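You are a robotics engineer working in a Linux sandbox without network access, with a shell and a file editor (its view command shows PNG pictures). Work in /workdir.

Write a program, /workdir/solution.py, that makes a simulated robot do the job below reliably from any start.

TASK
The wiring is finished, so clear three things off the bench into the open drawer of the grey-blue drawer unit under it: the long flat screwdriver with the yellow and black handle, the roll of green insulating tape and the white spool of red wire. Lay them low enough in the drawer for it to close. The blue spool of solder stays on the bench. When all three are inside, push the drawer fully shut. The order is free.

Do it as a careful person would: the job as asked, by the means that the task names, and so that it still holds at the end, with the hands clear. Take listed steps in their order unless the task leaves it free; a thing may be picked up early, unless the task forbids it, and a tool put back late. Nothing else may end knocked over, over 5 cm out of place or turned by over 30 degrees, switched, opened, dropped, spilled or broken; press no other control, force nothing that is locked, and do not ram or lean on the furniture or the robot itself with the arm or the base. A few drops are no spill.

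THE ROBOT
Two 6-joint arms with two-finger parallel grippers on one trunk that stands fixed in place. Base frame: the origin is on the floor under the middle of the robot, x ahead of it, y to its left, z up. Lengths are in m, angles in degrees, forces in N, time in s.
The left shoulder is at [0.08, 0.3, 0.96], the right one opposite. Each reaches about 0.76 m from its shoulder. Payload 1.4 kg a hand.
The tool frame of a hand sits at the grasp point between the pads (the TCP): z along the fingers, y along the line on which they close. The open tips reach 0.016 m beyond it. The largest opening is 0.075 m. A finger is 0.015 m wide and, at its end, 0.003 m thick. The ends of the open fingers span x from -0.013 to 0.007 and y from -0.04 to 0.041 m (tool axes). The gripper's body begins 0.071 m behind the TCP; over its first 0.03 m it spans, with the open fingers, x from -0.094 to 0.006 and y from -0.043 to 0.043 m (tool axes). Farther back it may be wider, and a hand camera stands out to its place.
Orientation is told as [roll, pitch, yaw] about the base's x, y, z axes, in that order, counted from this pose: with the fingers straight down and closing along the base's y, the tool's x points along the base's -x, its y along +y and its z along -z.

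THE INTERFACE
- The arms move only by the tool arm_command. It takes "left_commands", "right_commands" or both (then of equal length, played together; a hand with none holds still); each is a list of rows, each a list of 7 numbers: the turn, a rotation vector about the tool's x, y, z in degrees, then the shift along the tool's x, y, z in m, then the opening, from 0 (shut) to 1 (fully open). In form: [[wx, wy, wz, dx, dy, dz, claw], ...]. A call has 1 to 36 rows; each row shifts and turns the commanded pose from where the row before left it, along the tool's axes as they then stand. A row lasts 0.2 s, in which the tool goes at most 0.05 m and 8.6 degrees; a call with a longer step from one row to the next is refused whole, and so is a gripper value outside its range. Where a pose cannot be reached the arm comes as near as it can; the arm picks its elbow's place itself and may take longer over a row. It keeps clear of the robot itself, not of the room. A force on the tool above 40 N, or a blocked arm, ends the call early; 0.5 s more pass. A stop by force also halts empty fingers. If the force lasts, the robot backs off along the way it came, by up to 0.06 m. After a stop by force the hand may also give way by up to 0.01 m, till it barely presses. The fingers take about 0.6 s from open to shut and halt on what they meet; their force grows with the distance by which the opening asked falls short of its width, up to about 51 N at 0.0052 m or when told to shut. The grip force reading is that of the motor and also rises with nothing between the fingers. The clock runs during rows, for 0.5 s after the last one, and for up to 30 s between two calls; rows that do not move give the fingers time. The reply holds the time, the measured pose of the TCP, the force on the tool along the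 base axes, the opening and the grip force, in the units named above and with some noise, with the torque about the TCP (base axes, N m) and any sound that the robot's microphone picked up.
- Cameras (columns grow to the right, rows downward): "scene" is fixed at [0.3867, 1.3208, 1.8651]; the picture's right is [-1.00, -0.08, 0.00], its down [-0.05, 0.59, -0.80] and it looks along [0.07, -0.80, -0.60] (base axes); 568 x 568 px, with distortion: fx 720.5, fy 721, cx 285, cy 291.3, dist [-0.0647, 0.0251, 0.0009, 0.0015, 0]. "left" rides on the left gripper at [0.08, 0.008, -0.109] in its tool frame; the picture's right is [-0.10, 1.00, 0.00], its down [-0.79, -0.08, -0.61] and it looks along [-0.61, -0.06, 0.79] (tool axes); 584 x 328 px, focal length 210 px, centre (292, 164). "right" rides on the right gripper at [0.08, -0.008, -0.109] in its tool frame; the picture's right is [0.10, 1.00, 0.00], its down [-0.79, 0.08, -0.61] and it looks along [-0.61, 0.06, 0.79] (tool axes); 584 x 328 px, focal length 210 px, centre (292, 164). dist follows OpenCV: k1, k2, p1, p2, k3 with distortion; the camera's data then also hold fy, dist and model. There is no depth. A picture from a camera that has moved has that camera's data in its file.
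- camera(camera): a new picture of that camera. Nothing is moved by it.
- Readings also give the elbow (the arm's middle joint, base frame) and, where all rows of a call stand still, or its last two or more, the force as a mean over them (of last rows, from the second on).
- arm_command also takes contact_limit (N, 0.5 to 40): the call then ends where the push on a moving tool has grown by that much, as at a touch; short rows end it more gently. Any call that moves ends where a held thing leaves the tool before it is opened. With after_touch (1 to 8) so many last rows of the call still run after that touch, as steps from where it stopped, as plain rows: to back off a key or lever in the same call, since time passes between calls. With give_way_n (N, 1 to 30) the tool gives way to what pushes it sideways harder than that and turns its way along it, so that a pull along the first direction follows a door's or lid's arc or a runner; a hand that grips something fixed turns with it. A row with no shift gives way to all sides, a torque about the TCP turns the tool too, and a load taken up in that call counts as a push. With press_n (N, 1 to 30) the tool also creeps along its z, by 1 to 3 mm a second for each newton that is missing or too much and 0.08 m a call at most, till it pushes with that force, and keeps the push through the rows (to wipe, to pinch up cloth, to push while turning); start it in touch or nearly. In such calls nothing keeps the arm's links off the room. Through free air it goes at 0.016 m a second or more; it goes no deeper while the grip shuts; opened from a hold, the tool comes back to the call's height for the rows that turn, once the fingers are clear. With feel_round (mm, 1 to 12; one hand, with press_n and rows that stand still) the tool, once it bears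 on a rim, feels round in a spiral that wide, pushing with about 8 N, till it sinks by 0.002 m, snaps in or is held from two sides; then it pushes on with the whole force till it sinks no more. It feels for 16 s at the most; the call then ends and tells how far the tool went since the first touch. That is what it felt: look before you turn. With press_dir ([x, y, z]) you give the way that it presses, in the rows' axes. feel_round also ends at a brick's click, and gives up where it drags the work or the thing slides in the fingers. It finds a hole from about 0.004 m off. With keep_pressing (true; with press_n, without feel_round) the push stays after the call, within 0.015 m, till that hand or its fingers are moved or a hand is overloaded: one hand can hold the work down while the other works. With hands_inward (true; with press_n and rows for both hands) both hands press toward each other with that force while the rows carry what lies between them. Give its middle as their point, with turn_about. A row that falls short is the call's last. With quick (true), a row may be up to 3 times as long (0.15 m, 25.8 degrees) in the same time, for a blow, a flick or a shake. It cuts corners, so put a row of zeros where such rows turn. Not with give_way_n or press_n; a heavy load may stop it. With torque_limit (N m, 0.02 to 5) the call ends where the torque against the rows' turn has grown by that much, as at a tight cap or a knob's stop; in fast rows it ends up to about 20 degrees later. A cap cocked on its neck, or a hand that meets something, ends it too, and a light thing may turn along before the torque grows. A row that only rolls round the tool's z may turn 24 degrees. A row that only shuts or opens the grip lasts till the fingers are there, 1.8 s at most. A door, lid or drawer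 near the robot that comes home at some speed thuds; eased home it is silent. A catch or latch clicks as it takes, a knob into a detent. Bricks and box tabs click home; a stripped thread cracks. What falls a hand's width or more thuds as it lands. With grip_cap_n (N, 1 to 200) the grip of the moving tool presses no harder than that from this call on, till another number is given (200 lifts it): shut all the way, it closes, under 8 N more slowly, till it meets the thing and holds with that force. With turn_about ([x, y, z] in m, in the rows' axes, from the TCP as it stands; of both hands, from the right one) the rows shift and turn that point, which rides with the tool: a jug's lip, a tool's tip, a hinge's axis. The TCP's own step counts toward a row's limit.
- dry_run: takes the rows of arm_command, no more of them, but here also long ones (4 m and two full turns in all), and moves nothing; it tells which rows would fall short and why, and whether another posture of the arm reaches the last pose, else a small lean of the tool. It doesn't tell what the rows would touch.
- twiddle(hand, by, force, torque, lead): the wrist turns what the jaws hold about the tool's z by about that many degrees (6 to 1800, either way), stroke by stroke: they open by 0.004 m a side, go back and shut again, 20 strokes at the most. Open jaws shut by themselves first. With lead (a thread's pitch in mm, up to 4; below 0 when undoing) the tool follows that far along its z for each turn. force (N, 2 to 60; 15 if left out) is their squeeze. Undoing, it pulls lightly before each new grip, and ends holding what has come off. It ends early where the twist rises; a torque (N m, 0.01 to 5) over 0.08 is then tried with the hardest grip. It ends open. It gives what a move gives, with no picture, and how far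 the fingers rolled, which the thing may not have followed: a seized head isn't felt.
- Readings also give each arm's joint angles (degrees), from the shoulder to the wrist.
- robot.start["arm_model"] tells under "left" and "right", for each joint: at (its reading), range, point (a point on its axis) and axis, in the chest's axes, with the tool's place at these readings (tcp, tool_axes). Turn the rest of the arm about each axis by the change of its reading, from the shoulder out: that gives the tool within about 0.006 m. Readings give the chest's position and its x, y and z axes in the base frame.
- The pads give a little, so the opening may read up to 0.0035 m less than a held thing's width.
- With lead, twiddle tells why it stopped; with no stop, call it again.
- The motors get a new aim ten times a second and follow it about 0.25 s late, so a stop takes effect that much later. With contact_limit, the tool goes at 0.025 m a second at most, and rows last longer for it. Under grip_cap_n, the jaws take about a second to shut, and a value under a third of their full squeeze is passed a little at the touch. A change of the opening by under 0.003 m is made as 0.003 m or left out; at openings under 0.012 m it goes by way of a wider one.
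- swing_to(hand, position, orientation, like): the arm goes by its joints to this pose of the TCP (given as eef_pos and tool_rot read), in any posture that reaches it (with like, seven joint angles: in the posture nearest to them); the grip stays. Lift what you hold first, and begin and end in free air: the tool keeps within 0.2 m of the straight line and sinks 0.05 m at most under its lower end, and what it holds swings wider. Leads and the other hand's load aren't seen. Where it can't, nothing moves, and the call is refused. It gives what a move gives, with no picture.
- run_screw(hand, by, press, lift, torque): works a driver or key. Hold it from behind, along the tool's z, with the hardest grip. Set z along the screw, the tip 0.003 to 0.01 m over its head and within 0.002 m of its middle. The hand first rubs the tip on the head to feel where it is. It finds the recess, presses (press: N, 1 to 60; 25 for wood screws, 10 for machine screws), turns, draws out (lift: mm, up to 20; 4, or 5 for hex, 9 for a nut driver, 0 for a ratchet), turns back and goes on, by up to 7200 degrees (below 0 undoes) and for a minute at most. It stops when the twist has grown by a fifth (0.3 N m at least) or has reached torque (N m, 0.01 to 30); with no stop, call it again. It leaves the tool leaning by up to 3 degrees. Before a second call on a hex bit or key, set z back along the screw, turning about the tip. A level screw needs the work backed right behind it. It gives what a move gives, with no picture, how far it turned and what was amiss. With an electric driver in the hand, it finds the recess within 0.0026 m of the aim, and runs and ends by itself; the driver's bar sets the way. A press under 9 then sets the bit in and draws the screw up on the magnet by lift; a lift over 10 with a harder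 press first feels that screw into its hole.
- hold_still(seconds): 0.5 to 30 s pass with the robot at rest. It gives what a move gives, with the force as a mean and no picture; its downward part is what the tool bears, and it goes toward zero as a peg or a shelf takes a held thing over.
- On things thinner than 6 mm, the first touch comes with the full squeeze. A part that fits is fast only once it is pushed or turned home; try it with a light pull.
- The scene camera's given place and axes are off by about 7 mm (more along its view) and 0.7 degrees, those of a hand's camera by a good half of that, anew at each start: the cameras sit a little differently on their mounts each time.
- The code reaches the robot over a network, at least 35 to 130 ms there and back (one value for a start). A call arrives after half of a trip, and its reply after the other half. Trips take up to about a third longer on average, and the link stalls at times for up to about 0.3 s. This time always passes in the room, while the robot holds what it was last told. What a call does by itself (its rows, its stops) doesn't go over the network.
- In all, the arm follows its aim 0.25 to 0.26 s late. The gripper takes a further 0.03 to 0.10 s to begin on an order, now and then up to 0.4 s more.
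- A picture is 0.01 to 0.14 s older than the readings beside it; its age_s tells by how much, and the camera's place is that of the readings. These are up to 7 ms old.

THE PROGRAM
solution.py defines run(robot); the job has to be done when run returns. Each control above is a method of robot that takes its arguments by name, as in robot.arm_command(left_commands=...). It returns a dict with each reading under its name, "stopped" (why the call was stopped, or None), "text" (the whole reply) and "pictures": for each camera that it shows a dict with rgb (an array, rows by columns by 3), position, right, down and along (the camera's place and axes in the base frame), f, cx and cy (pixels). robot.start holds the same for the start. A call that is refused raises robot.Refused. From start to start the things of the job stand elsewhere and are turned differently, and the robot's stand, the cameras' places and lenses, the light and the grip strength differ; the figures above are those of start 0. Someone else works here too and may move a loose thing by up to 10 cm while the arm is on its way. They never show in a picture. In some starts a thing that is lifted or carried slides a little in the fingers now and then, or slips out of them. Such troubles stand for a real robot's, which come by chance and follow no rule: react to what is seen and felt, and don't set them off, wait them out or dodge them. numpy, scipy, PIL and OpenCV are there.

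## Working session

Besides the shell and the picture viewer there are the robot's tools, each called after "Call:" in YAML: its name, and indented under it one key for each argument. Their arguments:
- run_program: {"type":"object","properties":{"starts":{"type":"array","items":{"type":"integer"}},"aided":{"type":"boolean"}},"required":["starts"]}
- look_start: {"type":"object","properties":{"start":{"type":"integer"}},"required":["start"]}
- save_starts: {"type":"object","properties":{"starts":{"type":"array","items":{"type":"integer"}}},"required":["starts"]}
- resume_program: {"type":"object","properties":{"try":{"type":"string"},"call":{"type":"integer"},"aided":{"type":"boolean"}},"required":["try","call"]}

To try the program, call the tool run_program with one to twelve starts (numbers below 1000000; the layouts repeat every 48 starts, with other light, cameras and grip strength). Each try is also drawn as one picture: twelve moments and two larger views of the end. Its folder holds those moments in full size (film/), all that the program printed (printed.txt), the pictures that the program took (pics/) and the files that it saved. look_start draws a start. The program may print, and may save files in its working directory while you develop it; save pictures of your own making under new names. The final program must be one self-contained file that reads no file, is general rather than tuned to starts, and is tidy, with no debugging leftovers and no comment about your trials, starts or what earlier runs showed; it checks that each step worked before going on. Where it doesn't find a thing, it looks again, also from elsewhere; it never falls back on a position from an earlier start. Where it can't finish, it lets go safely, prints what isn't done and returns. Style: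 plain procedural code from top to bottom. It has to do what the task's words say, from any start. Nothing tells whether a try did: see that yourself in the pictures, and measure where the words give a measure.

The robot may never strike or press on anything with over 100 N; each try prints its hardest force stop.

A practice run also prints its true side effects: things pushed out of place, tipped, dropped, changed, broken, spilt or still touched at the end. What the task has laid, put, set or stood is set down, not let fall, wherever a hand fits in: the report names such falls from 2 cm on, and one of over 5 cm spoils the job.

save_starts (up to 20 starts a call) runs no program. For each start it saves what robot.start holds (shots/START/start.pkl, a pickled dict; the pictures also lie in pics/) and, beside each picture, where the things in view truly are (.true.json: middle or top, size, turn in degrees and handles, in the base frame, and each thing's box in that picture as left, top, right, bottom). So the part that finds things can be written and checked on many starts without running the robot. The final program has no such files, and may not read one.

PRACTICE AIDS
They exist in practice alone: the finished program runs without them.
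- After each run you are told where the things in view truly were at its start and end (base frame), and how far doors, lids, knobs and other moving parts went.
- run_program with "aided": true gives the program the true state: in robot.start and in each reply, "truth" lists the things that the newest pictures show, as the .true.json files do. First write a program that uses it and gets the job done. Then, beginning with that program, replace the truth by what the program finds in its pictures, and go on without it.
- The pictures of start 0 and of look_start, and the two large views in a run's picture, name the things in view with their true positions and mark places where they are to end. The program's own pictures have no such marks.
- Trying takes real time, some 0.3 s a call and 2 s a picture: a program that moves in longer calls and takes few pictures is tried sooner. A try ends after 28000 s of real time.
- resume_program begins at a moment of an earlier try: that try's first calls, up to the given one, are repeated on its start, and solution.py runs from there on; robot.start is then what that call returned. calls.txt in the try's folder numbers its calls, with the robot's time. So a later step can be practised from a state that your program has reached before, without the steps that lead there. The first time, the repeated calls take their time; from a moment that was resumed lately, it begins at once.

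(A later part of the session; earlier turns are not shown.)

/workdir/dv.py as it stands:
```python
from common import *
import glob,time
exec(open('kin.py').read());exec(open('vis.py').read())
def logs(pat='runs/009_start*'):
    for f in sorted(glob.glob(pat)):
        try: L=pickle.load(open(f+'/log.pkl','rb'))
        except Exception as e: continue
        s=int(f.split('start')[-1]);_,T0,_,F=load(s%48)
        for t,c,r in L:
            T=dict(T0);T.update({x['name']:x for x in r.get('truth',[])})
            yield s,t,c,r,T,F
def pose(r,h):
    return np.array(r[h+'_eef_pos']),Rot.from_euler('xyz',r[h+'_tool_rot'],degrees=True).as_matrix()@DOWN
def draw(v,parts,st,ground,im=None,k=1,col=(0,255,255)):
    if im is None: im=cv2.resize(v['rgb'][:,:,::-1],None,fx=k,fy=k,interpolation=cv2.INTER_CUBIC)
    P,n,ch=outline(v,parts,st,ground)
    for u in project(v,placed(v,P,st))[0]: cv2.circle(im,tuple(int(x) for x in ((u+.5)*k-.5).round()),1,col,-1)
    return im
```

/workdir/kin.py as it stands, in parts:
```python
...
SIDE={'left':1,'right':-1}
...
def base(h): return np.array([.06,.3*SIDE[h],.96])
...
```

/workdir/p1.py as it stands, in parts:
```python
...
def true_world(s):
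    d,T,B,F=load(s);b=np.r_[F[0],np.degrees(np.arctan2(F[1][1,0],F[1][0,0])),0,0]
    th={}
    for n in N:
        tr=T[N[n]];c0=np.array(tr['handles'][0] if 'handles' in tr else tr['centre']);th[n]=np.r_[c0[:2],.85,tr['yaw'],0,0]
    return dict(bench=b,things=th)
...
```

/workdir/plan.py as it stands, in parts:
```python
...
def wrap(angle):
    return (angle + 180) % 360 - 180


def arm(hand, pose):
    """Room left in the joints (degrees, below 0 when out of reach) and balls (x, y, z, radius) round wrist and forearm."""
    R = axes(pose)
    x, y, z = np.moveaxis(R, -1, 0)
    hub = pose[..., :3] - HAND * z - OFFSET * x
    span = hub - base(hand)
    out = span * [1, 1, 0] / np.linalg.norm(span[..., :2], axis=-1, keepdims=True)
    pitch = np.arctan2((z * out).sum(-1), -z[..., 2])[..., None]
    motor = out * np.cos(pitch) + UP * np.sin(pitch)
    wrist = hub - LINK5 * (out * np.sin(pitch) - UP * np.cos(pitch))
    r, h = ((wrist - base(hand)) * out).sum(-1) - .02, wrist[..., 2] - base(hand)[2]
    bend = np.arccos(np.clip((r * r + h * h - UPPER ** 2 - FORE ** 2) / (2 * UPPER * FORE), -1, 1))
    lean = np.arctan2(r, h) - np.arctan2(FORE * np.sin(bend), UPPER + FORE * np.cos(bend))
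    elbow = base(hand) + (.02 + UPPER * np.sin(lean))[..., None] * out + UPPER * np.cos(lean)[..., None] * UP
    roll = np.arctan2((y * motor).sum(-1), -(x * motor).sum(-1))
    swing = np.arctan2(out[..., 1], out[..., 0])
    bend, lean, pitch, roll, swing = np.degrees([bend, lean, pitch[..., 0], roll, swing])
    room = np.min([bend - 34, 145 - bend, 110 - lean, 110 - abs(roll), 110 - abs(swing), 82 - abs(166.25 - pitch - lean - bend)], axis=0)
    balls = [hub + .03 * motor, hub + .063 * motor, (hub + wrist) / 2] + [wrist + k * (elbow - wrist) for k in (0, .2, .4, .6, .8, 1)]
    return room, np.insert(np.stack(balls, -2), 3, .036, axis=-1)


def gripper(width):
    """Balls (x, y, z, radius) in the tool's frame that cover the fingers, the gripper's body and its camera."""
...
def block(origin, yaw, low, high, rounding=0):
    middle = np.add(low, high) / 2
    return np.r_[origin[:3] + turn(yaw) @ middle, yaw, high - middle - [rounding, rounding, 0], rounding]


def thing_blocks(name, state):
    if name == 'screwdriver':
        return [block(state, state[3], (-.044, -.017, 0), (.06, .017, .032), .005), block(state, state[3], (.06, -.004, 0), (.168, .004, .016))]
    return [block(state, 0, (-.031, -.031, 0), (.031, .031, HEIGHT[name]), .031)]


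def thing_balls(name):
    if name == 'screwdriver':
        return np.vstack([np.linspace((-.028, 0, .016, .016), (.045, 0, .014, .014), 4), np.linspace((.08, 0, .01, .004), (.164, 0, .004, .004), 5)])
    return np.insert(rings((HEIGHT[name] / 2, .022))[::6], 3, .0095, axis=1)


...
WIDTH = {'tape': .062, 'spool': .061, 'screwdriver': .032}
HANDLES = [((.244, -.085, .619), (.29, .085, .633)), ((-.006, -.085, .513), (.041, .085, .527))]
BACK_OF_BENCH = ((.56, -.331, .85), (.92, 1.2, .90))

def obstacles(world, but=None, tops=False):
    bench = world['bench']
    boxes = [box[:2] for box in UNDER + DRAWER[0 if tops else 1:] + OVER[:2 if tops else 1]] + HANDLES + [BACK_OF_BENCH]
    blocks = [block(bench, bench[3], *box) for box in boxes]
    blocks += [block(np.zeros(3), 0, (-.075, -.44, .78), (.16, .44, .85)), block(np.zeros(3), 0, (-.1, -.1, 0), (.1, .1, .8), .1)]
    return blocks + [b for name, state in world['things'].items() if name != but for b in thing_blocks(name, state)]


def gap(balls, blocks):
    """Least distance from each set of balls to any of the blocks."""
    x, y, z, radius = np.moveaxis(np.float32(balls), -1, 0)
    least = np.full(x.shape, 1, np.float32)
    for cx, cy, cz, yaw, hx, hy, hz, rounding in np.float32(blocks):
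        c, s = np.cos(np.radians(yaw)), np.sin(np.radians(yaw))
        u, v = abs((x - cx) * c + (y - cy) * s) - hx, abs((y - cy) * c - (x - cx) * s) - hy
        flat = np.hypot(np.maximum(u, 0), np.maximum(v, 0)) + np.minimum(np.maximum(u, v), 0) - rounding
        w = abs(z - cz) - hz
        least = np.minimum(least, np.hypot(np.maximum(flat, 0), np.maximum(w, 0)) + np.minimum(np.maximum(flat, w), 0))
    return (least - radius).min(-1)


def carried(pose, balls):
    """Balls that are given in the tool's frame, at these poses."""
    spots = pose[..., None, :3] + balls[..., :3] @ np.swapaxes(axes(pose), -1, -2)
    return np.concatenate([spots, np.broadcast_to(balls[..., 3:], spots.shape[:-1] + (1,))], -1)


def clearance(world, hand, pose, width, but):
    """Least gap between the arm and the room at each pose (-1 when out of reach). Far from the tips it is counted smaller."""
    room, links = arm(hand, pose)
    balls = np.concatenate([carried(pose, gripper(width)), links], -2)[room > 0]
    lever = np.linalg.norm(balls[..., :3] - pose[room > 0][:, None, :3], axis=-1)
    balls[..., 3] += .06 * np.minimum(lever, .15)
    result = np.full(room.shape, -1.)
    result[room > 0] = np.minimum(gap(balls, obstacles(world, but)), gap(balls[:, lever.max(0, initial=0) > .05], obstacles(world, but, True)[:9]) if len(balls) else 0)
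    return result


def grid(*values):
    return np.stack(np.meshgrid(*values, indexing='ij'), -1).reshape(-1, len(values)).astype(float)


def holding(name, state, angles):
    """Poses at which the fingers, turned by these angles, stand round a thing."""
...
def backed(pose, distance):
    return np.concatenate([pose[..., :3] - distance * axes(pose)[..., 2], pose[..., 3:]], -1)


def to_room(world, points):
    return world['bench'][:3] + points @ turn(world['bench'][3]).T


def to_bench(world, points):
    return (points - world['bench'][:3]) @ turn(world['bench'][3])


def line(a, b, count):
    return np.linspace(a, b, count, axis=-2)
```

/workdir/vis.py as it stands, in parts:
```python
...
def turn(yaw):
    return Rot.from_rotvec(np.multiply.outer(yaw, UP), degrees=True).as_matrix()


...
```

```bash
cd /workdir; python - <<'E'
s=open('plan.py').read()
a=s.index("def obstacles(");b=s.index("def gap(")
s=s[:a]+'''def obstacles(world, but=None, pushed=0):
    """Blocks that the whole hand keeps clear of, and the two tops that the fingertips may touch."""
    bench = world['bench']
    drawer = to_room(world, np.array([pushed, 0, 0]))
    blocks = [block(bench, bench[3], *box[:2]) for box in UNDER + OVER[:1] + [TOP_HANDLE, BACK_OF_BENCH]]
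    blocks += [block(drawer, bench[3], *box[:2]) for box in DRAWER[1:] + [HANDLE]]
    blocks += [block(np.zeros(3), 0, *box) for box in TRUNK]
    blocks += [part for name, state in world['things'].items() if name != but for part in thing_blocks(name, state)]
    return blocks, [block(bench, bench[3], *OVER[1][:2]), block(drawer, bench[3], *DRAWER[0][:2])]


'''+s[b:]
s=s.replace("HANDLES = [((.244, -.085, .619), (.29, .085, .633)), ((-.006, -.085, .513), (.041, .085, .527))]",
"TOP_HANDLE = ((.244, -.085, .619), (.29, .085, .633))\nHANDLE = ((-.006, -.085, .513), (.041, .085, .527))\nTRUNK = [((-.075, -.44, .78), (.16, .44, .85)), ((-.09, -.09, 0), (.09, .09, .8))]")
a=s.index("def clearance(");b=s.index("def grid(")
s=s[:a]+'''def clearance(hand, pose, width, blocks, tops):
    """Least gap between arm and room at each pose (-1 when out of reach), less an allowance for the hand's unknown lean."""
    room, links = arm(hand, pose)
    balls = gripper(width)
    lever = np.linalg.norm(balls[:, :3] * [1, 0, 1], axis=1)
    balls[:, 3] += .06 * np.minimum(lever, .15)
    balls = np.concatenate([carried(pose[room > 0], balls[lever.argsort()]), links[room > 0]], -2)
    result = np.full(room.shape, -1.)
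    result[room > 0] = np.minimum(gap(balls, blocks), gap(balls[:, (lever < .05).sum():], tops))
    return result


'''+s[b:]
s=s.replace("return room, np.insert(np.stack(balls, -2), 3, .036, axis=-1)","return room, np.insert(np.stack(balls, -2), 3, .042, axis=-1)")
s+='''

OPENING = {'tape': .075, 'spool': .075, 'screwdriver': .056}
CORNERS = {'tape': (.15, .118, FLOOR_Z), 'spool': (.15, -.118, FLOOR_Z)}
CARRY_Z, HOVER = .925, .08


def stored(state):
    return state[2] < .7


def grasps(world, hand, name, headings):
    """The best way to take a thing for each tilt of the fingers, with a score."""
    state = world['things'][name]
    poses = holding(name, state, grid(headings, np.arange(-50, 51, 5) if name == 'screwdriver' else [0], np.arange(5, 46, 5)))
    clear = clearance(hand, line(backed(poses, HOVER), poses, 3), OPENING[name], *obstacles(world, name)).min(1)
    toward = np.degrees(np.arctan2(*(state[:3] - base(hand))[1::-1]))
    score = (np.minimum(clear, .015) + .0004 * np.minimum(arm(hand, poses)[0], 15) - .00003 * abs(wrap(poses[:, 3] - toward))
             - .00001 * poses[:, 4] ** 2 - .0003 * np.maximum(abs(poses[:, 5] - 22) - 10, 0))
    best = [k[score[k].argmax()] for tilt in np.unique(poses[:, 5]) for k in [np.flatnonzero((poses[:, 5] == tilt) & (clear > .002))] if len(k)]
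    return poses[best], score[best]


def way_in(world, place, gate_x):
    """The poses by which a hand comes from above the bench's edge down to a place in the drawer."""
    way = np.repeat(place[..., None, :], 4, -2)
    way[..., :2, :3] += ((gate_x - to_bench(world, place[..., :3])[..., 0])[..., None] * turn(world['bench'][3])[:, 0])[..., None, :]
    way[..., 2] = [CARRY_Z, .615, FLOOR_Z + .06, FLOOR_Z + .019]
    return way


def plan_storing(world, hand, name, sense):
    """The best grasp of a thing with a matching way into the drawer: (score, grasp, way, the thing's state there) or None."""
    long = name == 'screwdriver'
    takes, merits = grasps(world, hand, name, [wrap(world['things'][name][3] + sense)] if long else np.arange(-150, 151, 10))
    if not len(takes):
        return None
    blocks, tops = obstacles(world, name)
    kept = [thing_blocks(other, to_room(world, np.array(spot)))[0] for other, spot in CORNERS.items()
            if other != name and not (other in world['things'] and stored(world['things'][other]))]
    options = grid(np.arange(.12, .225, .015), np.arange(-.12, .121, .02), np.arange(-140, 141, 10),
                   np.arange(-30, 31, 10) if long else [-10, 0, 10], np.arange(0, 46, 5))
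    misfit = abs(options[:, 4:] - takes[:, 5])
    pairing = np.where(misfit > (10 if long else 20), -1, merits - (.0008 if long else .0004) * misfit)
    score = pairing.max(1) - (.00005 if long else .0003) * abs(options[:, 3])
    if not long:
        score -= .15 * np.linalg.norm(options[:, :2] - CORNERS[name][:2], axis=1)
    states = np.c_[to_room(world, np.insert(options[:, :2], 2, FLOOR_Z, 1)), options[:, 2] + sense, 0 * options[:, :2]]
    places = holding(name, states, options[:, 2:])
    fits = np.full(len(options), -1.)
    k = np.flatnonzero((score > -.5) & (arm(hand, places)[0] > 0))
    body = thing_balls(name) @ np.diag([-1, 1, -1, 1])
    lain = carried(np.c_[states[k, :4], 0 * states[k, :2]], body)
    fits[k] = gap(lain, blocks + kept)
    k = k[fits[k] > .004]
    fits[k] = np.minimum(fits[k] + .004, clearance(hand, places[k], OPENING[name], blocks, tops))
    k = k[np.argsort(-(score + np.minimum(fits, .025))[k])[:120]]
    if not len(k):
        return None
    ways = np.stack([way_in(world, places[k], x) for x in (.09, .12, .15)], 1)
    steps = np.concatenate([line(ways[:, :, 0], ways[:, :, 1], 10), line(ways[:, :, 1], ways[:, :, 2], 4)[:, :, 1:]], 2)
    load = carried(np.c_[states[k, :4], 0 * states[k, :2]], body)[:, None, None] + np.insert((steps - places[k, None, None])[..., :3], 3, 0, -1)[..., None, :]
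    passing = np.minimum(clearance(hand, steps, OPENING[name], blocks, tops), gap(load, blocks + tops) + .004).min(2)
    clear = np.minimum(fits[k], passing.max(1))
    n = (score[k] + np.minimum(clear, .025)).argmax()
    if clear[n] < .004:
        return None
    return dict(score=score[k[n]] + min(clear[n], .025), clear=clear[n], hand=hand, grasp=takes[pairing[k[n]].argmax()], way=ways[n, passing[n].argmax()], state=states[k[n]])


def best_storing(world, name):
    plans = [plan_storing(world, hand, name, sense) for hand in SIDE for sense in ((0, 180) if name == 'screwdriver' else (0,))]
    return max(filter(None, plans), key=lambda plan: plan['score'], default=None)
'''
open('plan.py','w').write(s)
E
cat > p2.py <<'E'
from p1 import *
import sys,p1
def show(w,n,p):
    if not p: return f'{n[:5]} NONE r={min(np.linalg.norm((w["things"][n][:3]-base(h))[:2]) for h in SIDE):.2f}'.ljust(62)
    x=to_bench(w,p['state'][:3]);g=p['grasp'];q=p['way'][-1]
    return f"{n[:5]} {p['hand'][0]} s{p['score']*1000:3.0f} c{p['clear']*1000:3.0f} g[{g[3]:4.0f}{g[4]:4.0f}{g[5]:3.0f}] p[{x[0]:.2f} {x[1]:5.2f} {q[3]-w['bench'][3]:4.0f}{q[4]:4.0f}{q[5]:3.0f}]".ljust(62)
for s in range(int(sys.argv[1]),48,2):
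    w=true_world(s);t0=time.time();o=[]
    for n in ('spool','tape','screwdriver'):
        p=best_storing(w,n);o.append(show(w,n,p))
        w['things'][n]=p['state'] if p else (np.r_[to_room(w,np.array(CORNERS[n])),0,0,0] if n in CORNERS else w['things'][n])
    print(f'{s:2d}',*o,round(time.time()-t0,1),flush=True)
E
export OMP_NUM_THREADS=1 OPENBLAS_NUM_THREADS=1; (python p2.py 0 > /tmp/a.txt & python p2.py 1 > /tmp/b.txt; wait); sort -n /tmp/a.txt /tmp/b.txt | sed 's/  */ /g'
```

```text
 0 spool r s 36 c 18 g[ 10 0 35] p[0.15 -0.10 90 0 35] tape l s 38 c 23 g[ 0 0 30] p[0.15 0.10 -100 0 25] screw l s 34 c 19 g[ 65 -20 25] p[0.15 0.00 -120 10 25] 3.6
 1 spool NONE r=0.72 tape l s 41 c 22 g[ 40 0 20] p[0.15 0.10 -95 0 20] screw l s 37 c 20 g[ -43 10 30] p[0.15 -0.02 -115 10 30] 2.5
 2 spool r s 38 c 18 g[ 20 0 25] p[0.15 -0.12 90 0 25] tape l s 42 c 24 g[ -20 0 30] p[0.15 0.10 -100 0 30] screw r s 17 c 20 g[ 62 -35 30] p[0.18 -0.02 80 -20 25] 2.8
 3 spool NONE r=0.69 tape l s 42 c 24 g[ -20 0 30] p[0.15 0.10 -100 0 30] screw r s 35 c 21 g[ -60 15 15] p[0.17 -0.02 70 -20 15] 5.0
 4 spool r s 35 c 18 g[ 0 0 35] p[0.15 -0.10 90 0 35] tape NONE r=0.68 screw r s 17 c 7 g[ 5 15 45] p[0.17 0.00 120 -20 45] 1.5
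 5 spool NONE r=0.68 tape l s 39 c 24 g[ 0 0 35] p[0.15 0.10 -100 0 30] screw r s 26 c 20 g[ -18 30 25] p[0.18 -0.02 80 -20 25] 1.8
 6 spool l s 36 c 21 g[ 0 0 40] p[0.15 -0.10 -95 0 40] tape l s 40 c 22 g[ 50 0 25] p[0.15 0.10 -105 0 25] screw l s 39 c 21 g[ -37 5 20] p[0.20 0.02 -85 30 20] 3.9
 7 spool r s 39 c 18 g[ 0 0 25] p[0.15 -0.12 90 0 25] tape l s 34 c 18 g[ -10 0 35] p[0.15 0.10 -90 0 35] screw r s 32 c 20 g[ -15 25 25] p[0.18 -0.02 80 -20 25] 3.8
 8 spool r s 37 c 19 g[ 10 0 30] p[0.15 -0.10 90 0 30] tape NONE r=0.71 screw l s 19 c 11 g[ -41 15 40] p[0.17 0.00 -70 10 35] 3.0
 9 spool r s 40 c 22 g[ 10 0 15] p[0.15 -0.10 -90 0 15] tape l s 36 c 24 g[ 0 0 40] p[0.15 0.10 -100 0 30] screw r s 15 c 14 g[ 75 -35 35] p[0.15 0.02 120 -20 35] 2.8
10 spool r s 36 c 18 g[ 10 0 35] p[0.15 -0.10 90 0 35] tape l s 23 c 24 g[ 0 0 45] p[0.15 0.10 -100 0 30] screw NONE r=0.71 1.7
11 spool r s 36 c 18 g[ 0 0 35] p[0.15 -0.10 90 0 35] tape l s 37 c 20 g[ 10 0 30] p[0.15 0.10 -100 0 30] screw l s 32 c 14 g[ -19 -5 30] p[0.18 0.02 -70 20 30] 3.2
12 spool r s 39 c 21 g[ 10 0 20] p[0.15 -0.10 90 0 20] tape l s 42 c 24 g[ 0 0 30] p[0.15 0.10 -100 0 30] screw l s 24 c 13 g[ -44 15 40] p[0.14 -0.02 -120 10 40] 4.3
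13 spool r s 36 c 19 g[ 0 0 30] p[0.15 -0.10 90 0 30] tape NONE r=0.67 screw l s 21 c 20 g[ -50 20 35] p[0.18 0.02 -80 20 25] 3.9
14 spool r s 39 c 18 g[ 10 0 25] p[0.15 -0.12 90 0 25] tape l s 42 c 24 g[ -20 0 30] p[0.15 0.10 -100 0 30] screw r s 28 c 20 g[ -48 30 25] p[0.18 -0.02 80 -20 25] 5.4
15 spool r s 39 c 22 g[ -40 0 25] p[0.15 -0.10 95 0 25] tape NONE r=0.70 screw r s 39 c 20 g[ 88 -5 30] p[0.15 0.02 115 -10 30] 3.2
16 spool r s 40 c 22 g[ 0 0 15] p[0.15 -0.10 90 0 15] tape NONE r=0.67 screw r s 20 c 19 g[ -61 40 25] p[0.15 0.00 120 -10 25] 3.2
17 spool NONE r=0.66 tape l s 30 c 24 g[ -10 0 40] p[0.15 0.10 -100 0 30] screw r s 38 c 22 g[ 97 -10 25] p[0.15 0.00 120 -10 25] 2.8
18 spool r s 36 c 18 g[ 10 0 35] p[0.15 -0.10 90 0 35] tape l s 39 c 24 g[ 0 0 35] p[0.15 0.10 -100 0 30] screw NONE r=0.71 1.5
19 spool r s 19 c 18 g[ 10 0 45] p[0.15 -0.10 90 0 40] tape l s 33 c 18 g[ 0 0 40] p[0.15 0.10 -90 0 40] screw l s 25 c 11 g[ -4 -20 35] p[0.17 0.00 -70 10 35] 3.2
20 spool NONE r=0.71 tape l s 42 c 24 g[ 0 0 30] p[0.15 0.10 -100 0 30] screw l s 31 c 17 g[ -77 20 25] p[0.20 0.02 -80 30 25] 2.4
21 spool r s 30 c 18 g[ 10 0 40] p[0.15 -0.10 90 0 40] tape l s 40 c 21 g[ 0 0 30] p[0.15 0.10 -100 0 30] screw l s 26 c 14 g[ -73 20 30] p[0.18 0.02 -70 30 30] 3.3
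22 spool NONE r=0.67 tape l s 41 c 24 g[ -10 0 30] p[0.15 0.10 -100 0 30] screw l s -9 c 13 g[ 9 -40 45] p[0.14 -0.02 -120 10 40] 1.2
23 spool r s 32 c 18 g[ 10 0 40] p[0.15 -0.10 90 0 40] tape l s 36 c 24 g[ -10 0 40] p[0.15 0.10 -100 0 30] screw l s 22 c 15 g[ -82 30 25] p[0.18 0.02 -80 30 25] 2.9
24 spool r s 36 c 18 g[ 0 0 35] p[0.15 -0.10 90 0 35] tape NONE r=0.68 screw r s 23 c 11 g[ -18 20 40] p[0.17 0.00 120 -20 40] 1.8
25 spool NONE r=0.65 tape NONE r=0.67 screw l s 19 c 23 g[-103 40 20] p[0.18 0.02 -80 30 20] 1.6
26 spool r s 34 c 18 g[ 0 0 35] p[0.15 -0.10 90 0 35] tape l s 42 c 24 g[ 0 0 30] p[0.15 0.10 -100 0 30] screw l s 28 c 16 g[ -8 -10 40] p[0.13 -0.02 -120 0 40] 2.3
27 spool NONE r=0.66 tape NONE r=0.65 screw l s 34 c 23 g[ -95 25 20] p[0.18 0.02 -80 30 20] 1.9
28 spool r s 34 c 18 g[ 0 0 40] p[0.15 -0.10 90 0 40] tape l s 23 c 24 g[ 0 0 45] p[0.15 0.10 -100 0 30] screw r s 11 c 10 g[ 49 -35 40] p[0.15 0.02 120 -20 40] 2.1
29 spool r s 22 c 18 g[ 10 0 45] p[0.15 -0.10 90 0 40] tape NONE r=0.65 screw l s 36 c 22 g[ -80 20 25] p[0.15 0.00 -120 10 25] 2.4
30 spool NONE r=0.76 tape NONE r=0.69 screw NONE r=0.70 0.0
31 spool r s 36 c 19 g[ 0 0 30] p[0.15 -0.10 90 0 30] tape l s 42 c 24 g[ 0 0 30] p[0.15 0.10 -100 0 30] screw r s 8 c 19 g[ 93 -45 25] p[0.15 0.00 120 -10 25] 3.3
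32 spool NONE r=0.69 tape NONE r=0.68 screw r s 10 c 22 g[ 112 -45 25] p[0.15 0.00 120 -10 25] 2.3
33 spool NONE r=0.65 tape l s 42 c 24 g[ -10 0 30] p[0.15 0.10 -100 0 30] screw r s 29 c 20 g[ 90 -30 25] p[0.18 -0.02 80 -20 25] 3.0
34 spool r s 39 c 21 g[ 0 0 20] p[0.15 -0.10 90 0 20] tape l s 36 c 24 g[ -10 0 40] p[0.15 0.10 -100 0 30] screw l s 36 c 18 g[ 17 -5 20] p[0.20 0.02 -80 30 20] 3.5
35 spool r s 21 c 18 g[ 0 0 45] p[0.15 -0.10 90 0 40] tape l s 24 c 24 g[ -10 0 45] p[0.15 0.10 -100 0 30] screw NONE r=0.72 1.2
36 spool r s 36 c 18 g[ 10 0 35] p[0.15 -0.10 90 0 35] tape l s 41 c 23 g[ 0 0 25] p[0.15 0.10 -100 0 25] screw l s 26 c 13 g[ -50 20 40] p[0.14 -0.02 -120 10 40] 3.8
37 spool NONE r=0.69 tape l s 41 c 23 g[ 0 0 25] p[0.15 0.10 -100 0 25] screw r s 28 c 13 g[ 31 -5 40] p[0.15 0.02 120 -10 40] 2.9
38 spool r s 39 c 21 g[ 0 0 20] p[0.15 -0.10 90 0 20] tape l s 43 c 24 g[ -20 0 30] p[0.15 0.10 -100 0 30] screw r s 37 c 19 g[ -39 10 25] p[0.15 0.00 120 -10 25] 3.6
39 spool NONE r=0.68 tape l s 41 c 23 g[ 0 0 25] p[0.15 0.10 -100 0 25] screw l s 19 c 19 g[-106 40 25] p[0.15 0.00 -120 10 25] 2.5
40 spool r s 19 c 18 g[ 10 0 45] p[0.15 -0.10 90 0 40] tape l s 42 c 24 g[ 0 0 30] p[0.15 0.10 -100 0 30] screw l s 24 c 19 g[ 44 -35 25] p[0.15 0.00 -120 10 25] 3.3
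41 spool r s 36 c 18 g[ 10 0 35] p[0.15 -0.10 90 0 35] tape l s 33 c 18 g[ -20 0 40] p[0.15 0.10 -90 0 40] screw NONE r=0.77 1.2
42 spool l s 40 c 22 g[ -10 0 30] p[0.15 -0.10 -95 0 30] tape l s 40 c 21 g[ 50 0 15] p[0.15 0.10 -95 0 15] screw l s 37 c 19 g[ 96 0 15] p[0.20 -0.02 -95 30 15] 3.4
43 spool r s 39 c 18 g[ 20 0 25] p[0.15 -0.12 90 0 25] tape NONE r=0.67 screw NONE r=0.73 1.2
44 spool r s 29 c 18 g[ 0 0 45] p[0.15 -0.10 90 0 40] tape NONE r=0.68 screw r s 23 c 11 g[ -12 15 40] p[0.17 0.00 120 -20 40] 1.9
45 spool r s 18 c 18 g[ 10 0 45] p[0.15 -0.10 90 0 40] tape l s 41 c 23 g[ 0 0 25] p[0.15 0.10 -100 0 25] screw l s 29 c 15 g[ 20 -20 35] p[0.13 -0.02 -120 10 35] 2.5
46 spool r s 36 c 18 g[ 10 0 35] p[0.15 -0.10 90 0 35] tape l s 36 c 24 g[ -10 0 40] p[0.15 0.10 -100 0 30] screw r s 35 c 17 g[ -9 10 25] p[0.20 -0.02 80 -30 25] 3.5
47 spool NONE r=0.67 tape l s 38 c 18 g[ 0 0 25] p[0.15 0.12 -90 0 25] screw l s 3 c 23 g[-100 50 20] p[0.18 0.02 -80 30 20] 2.8
```

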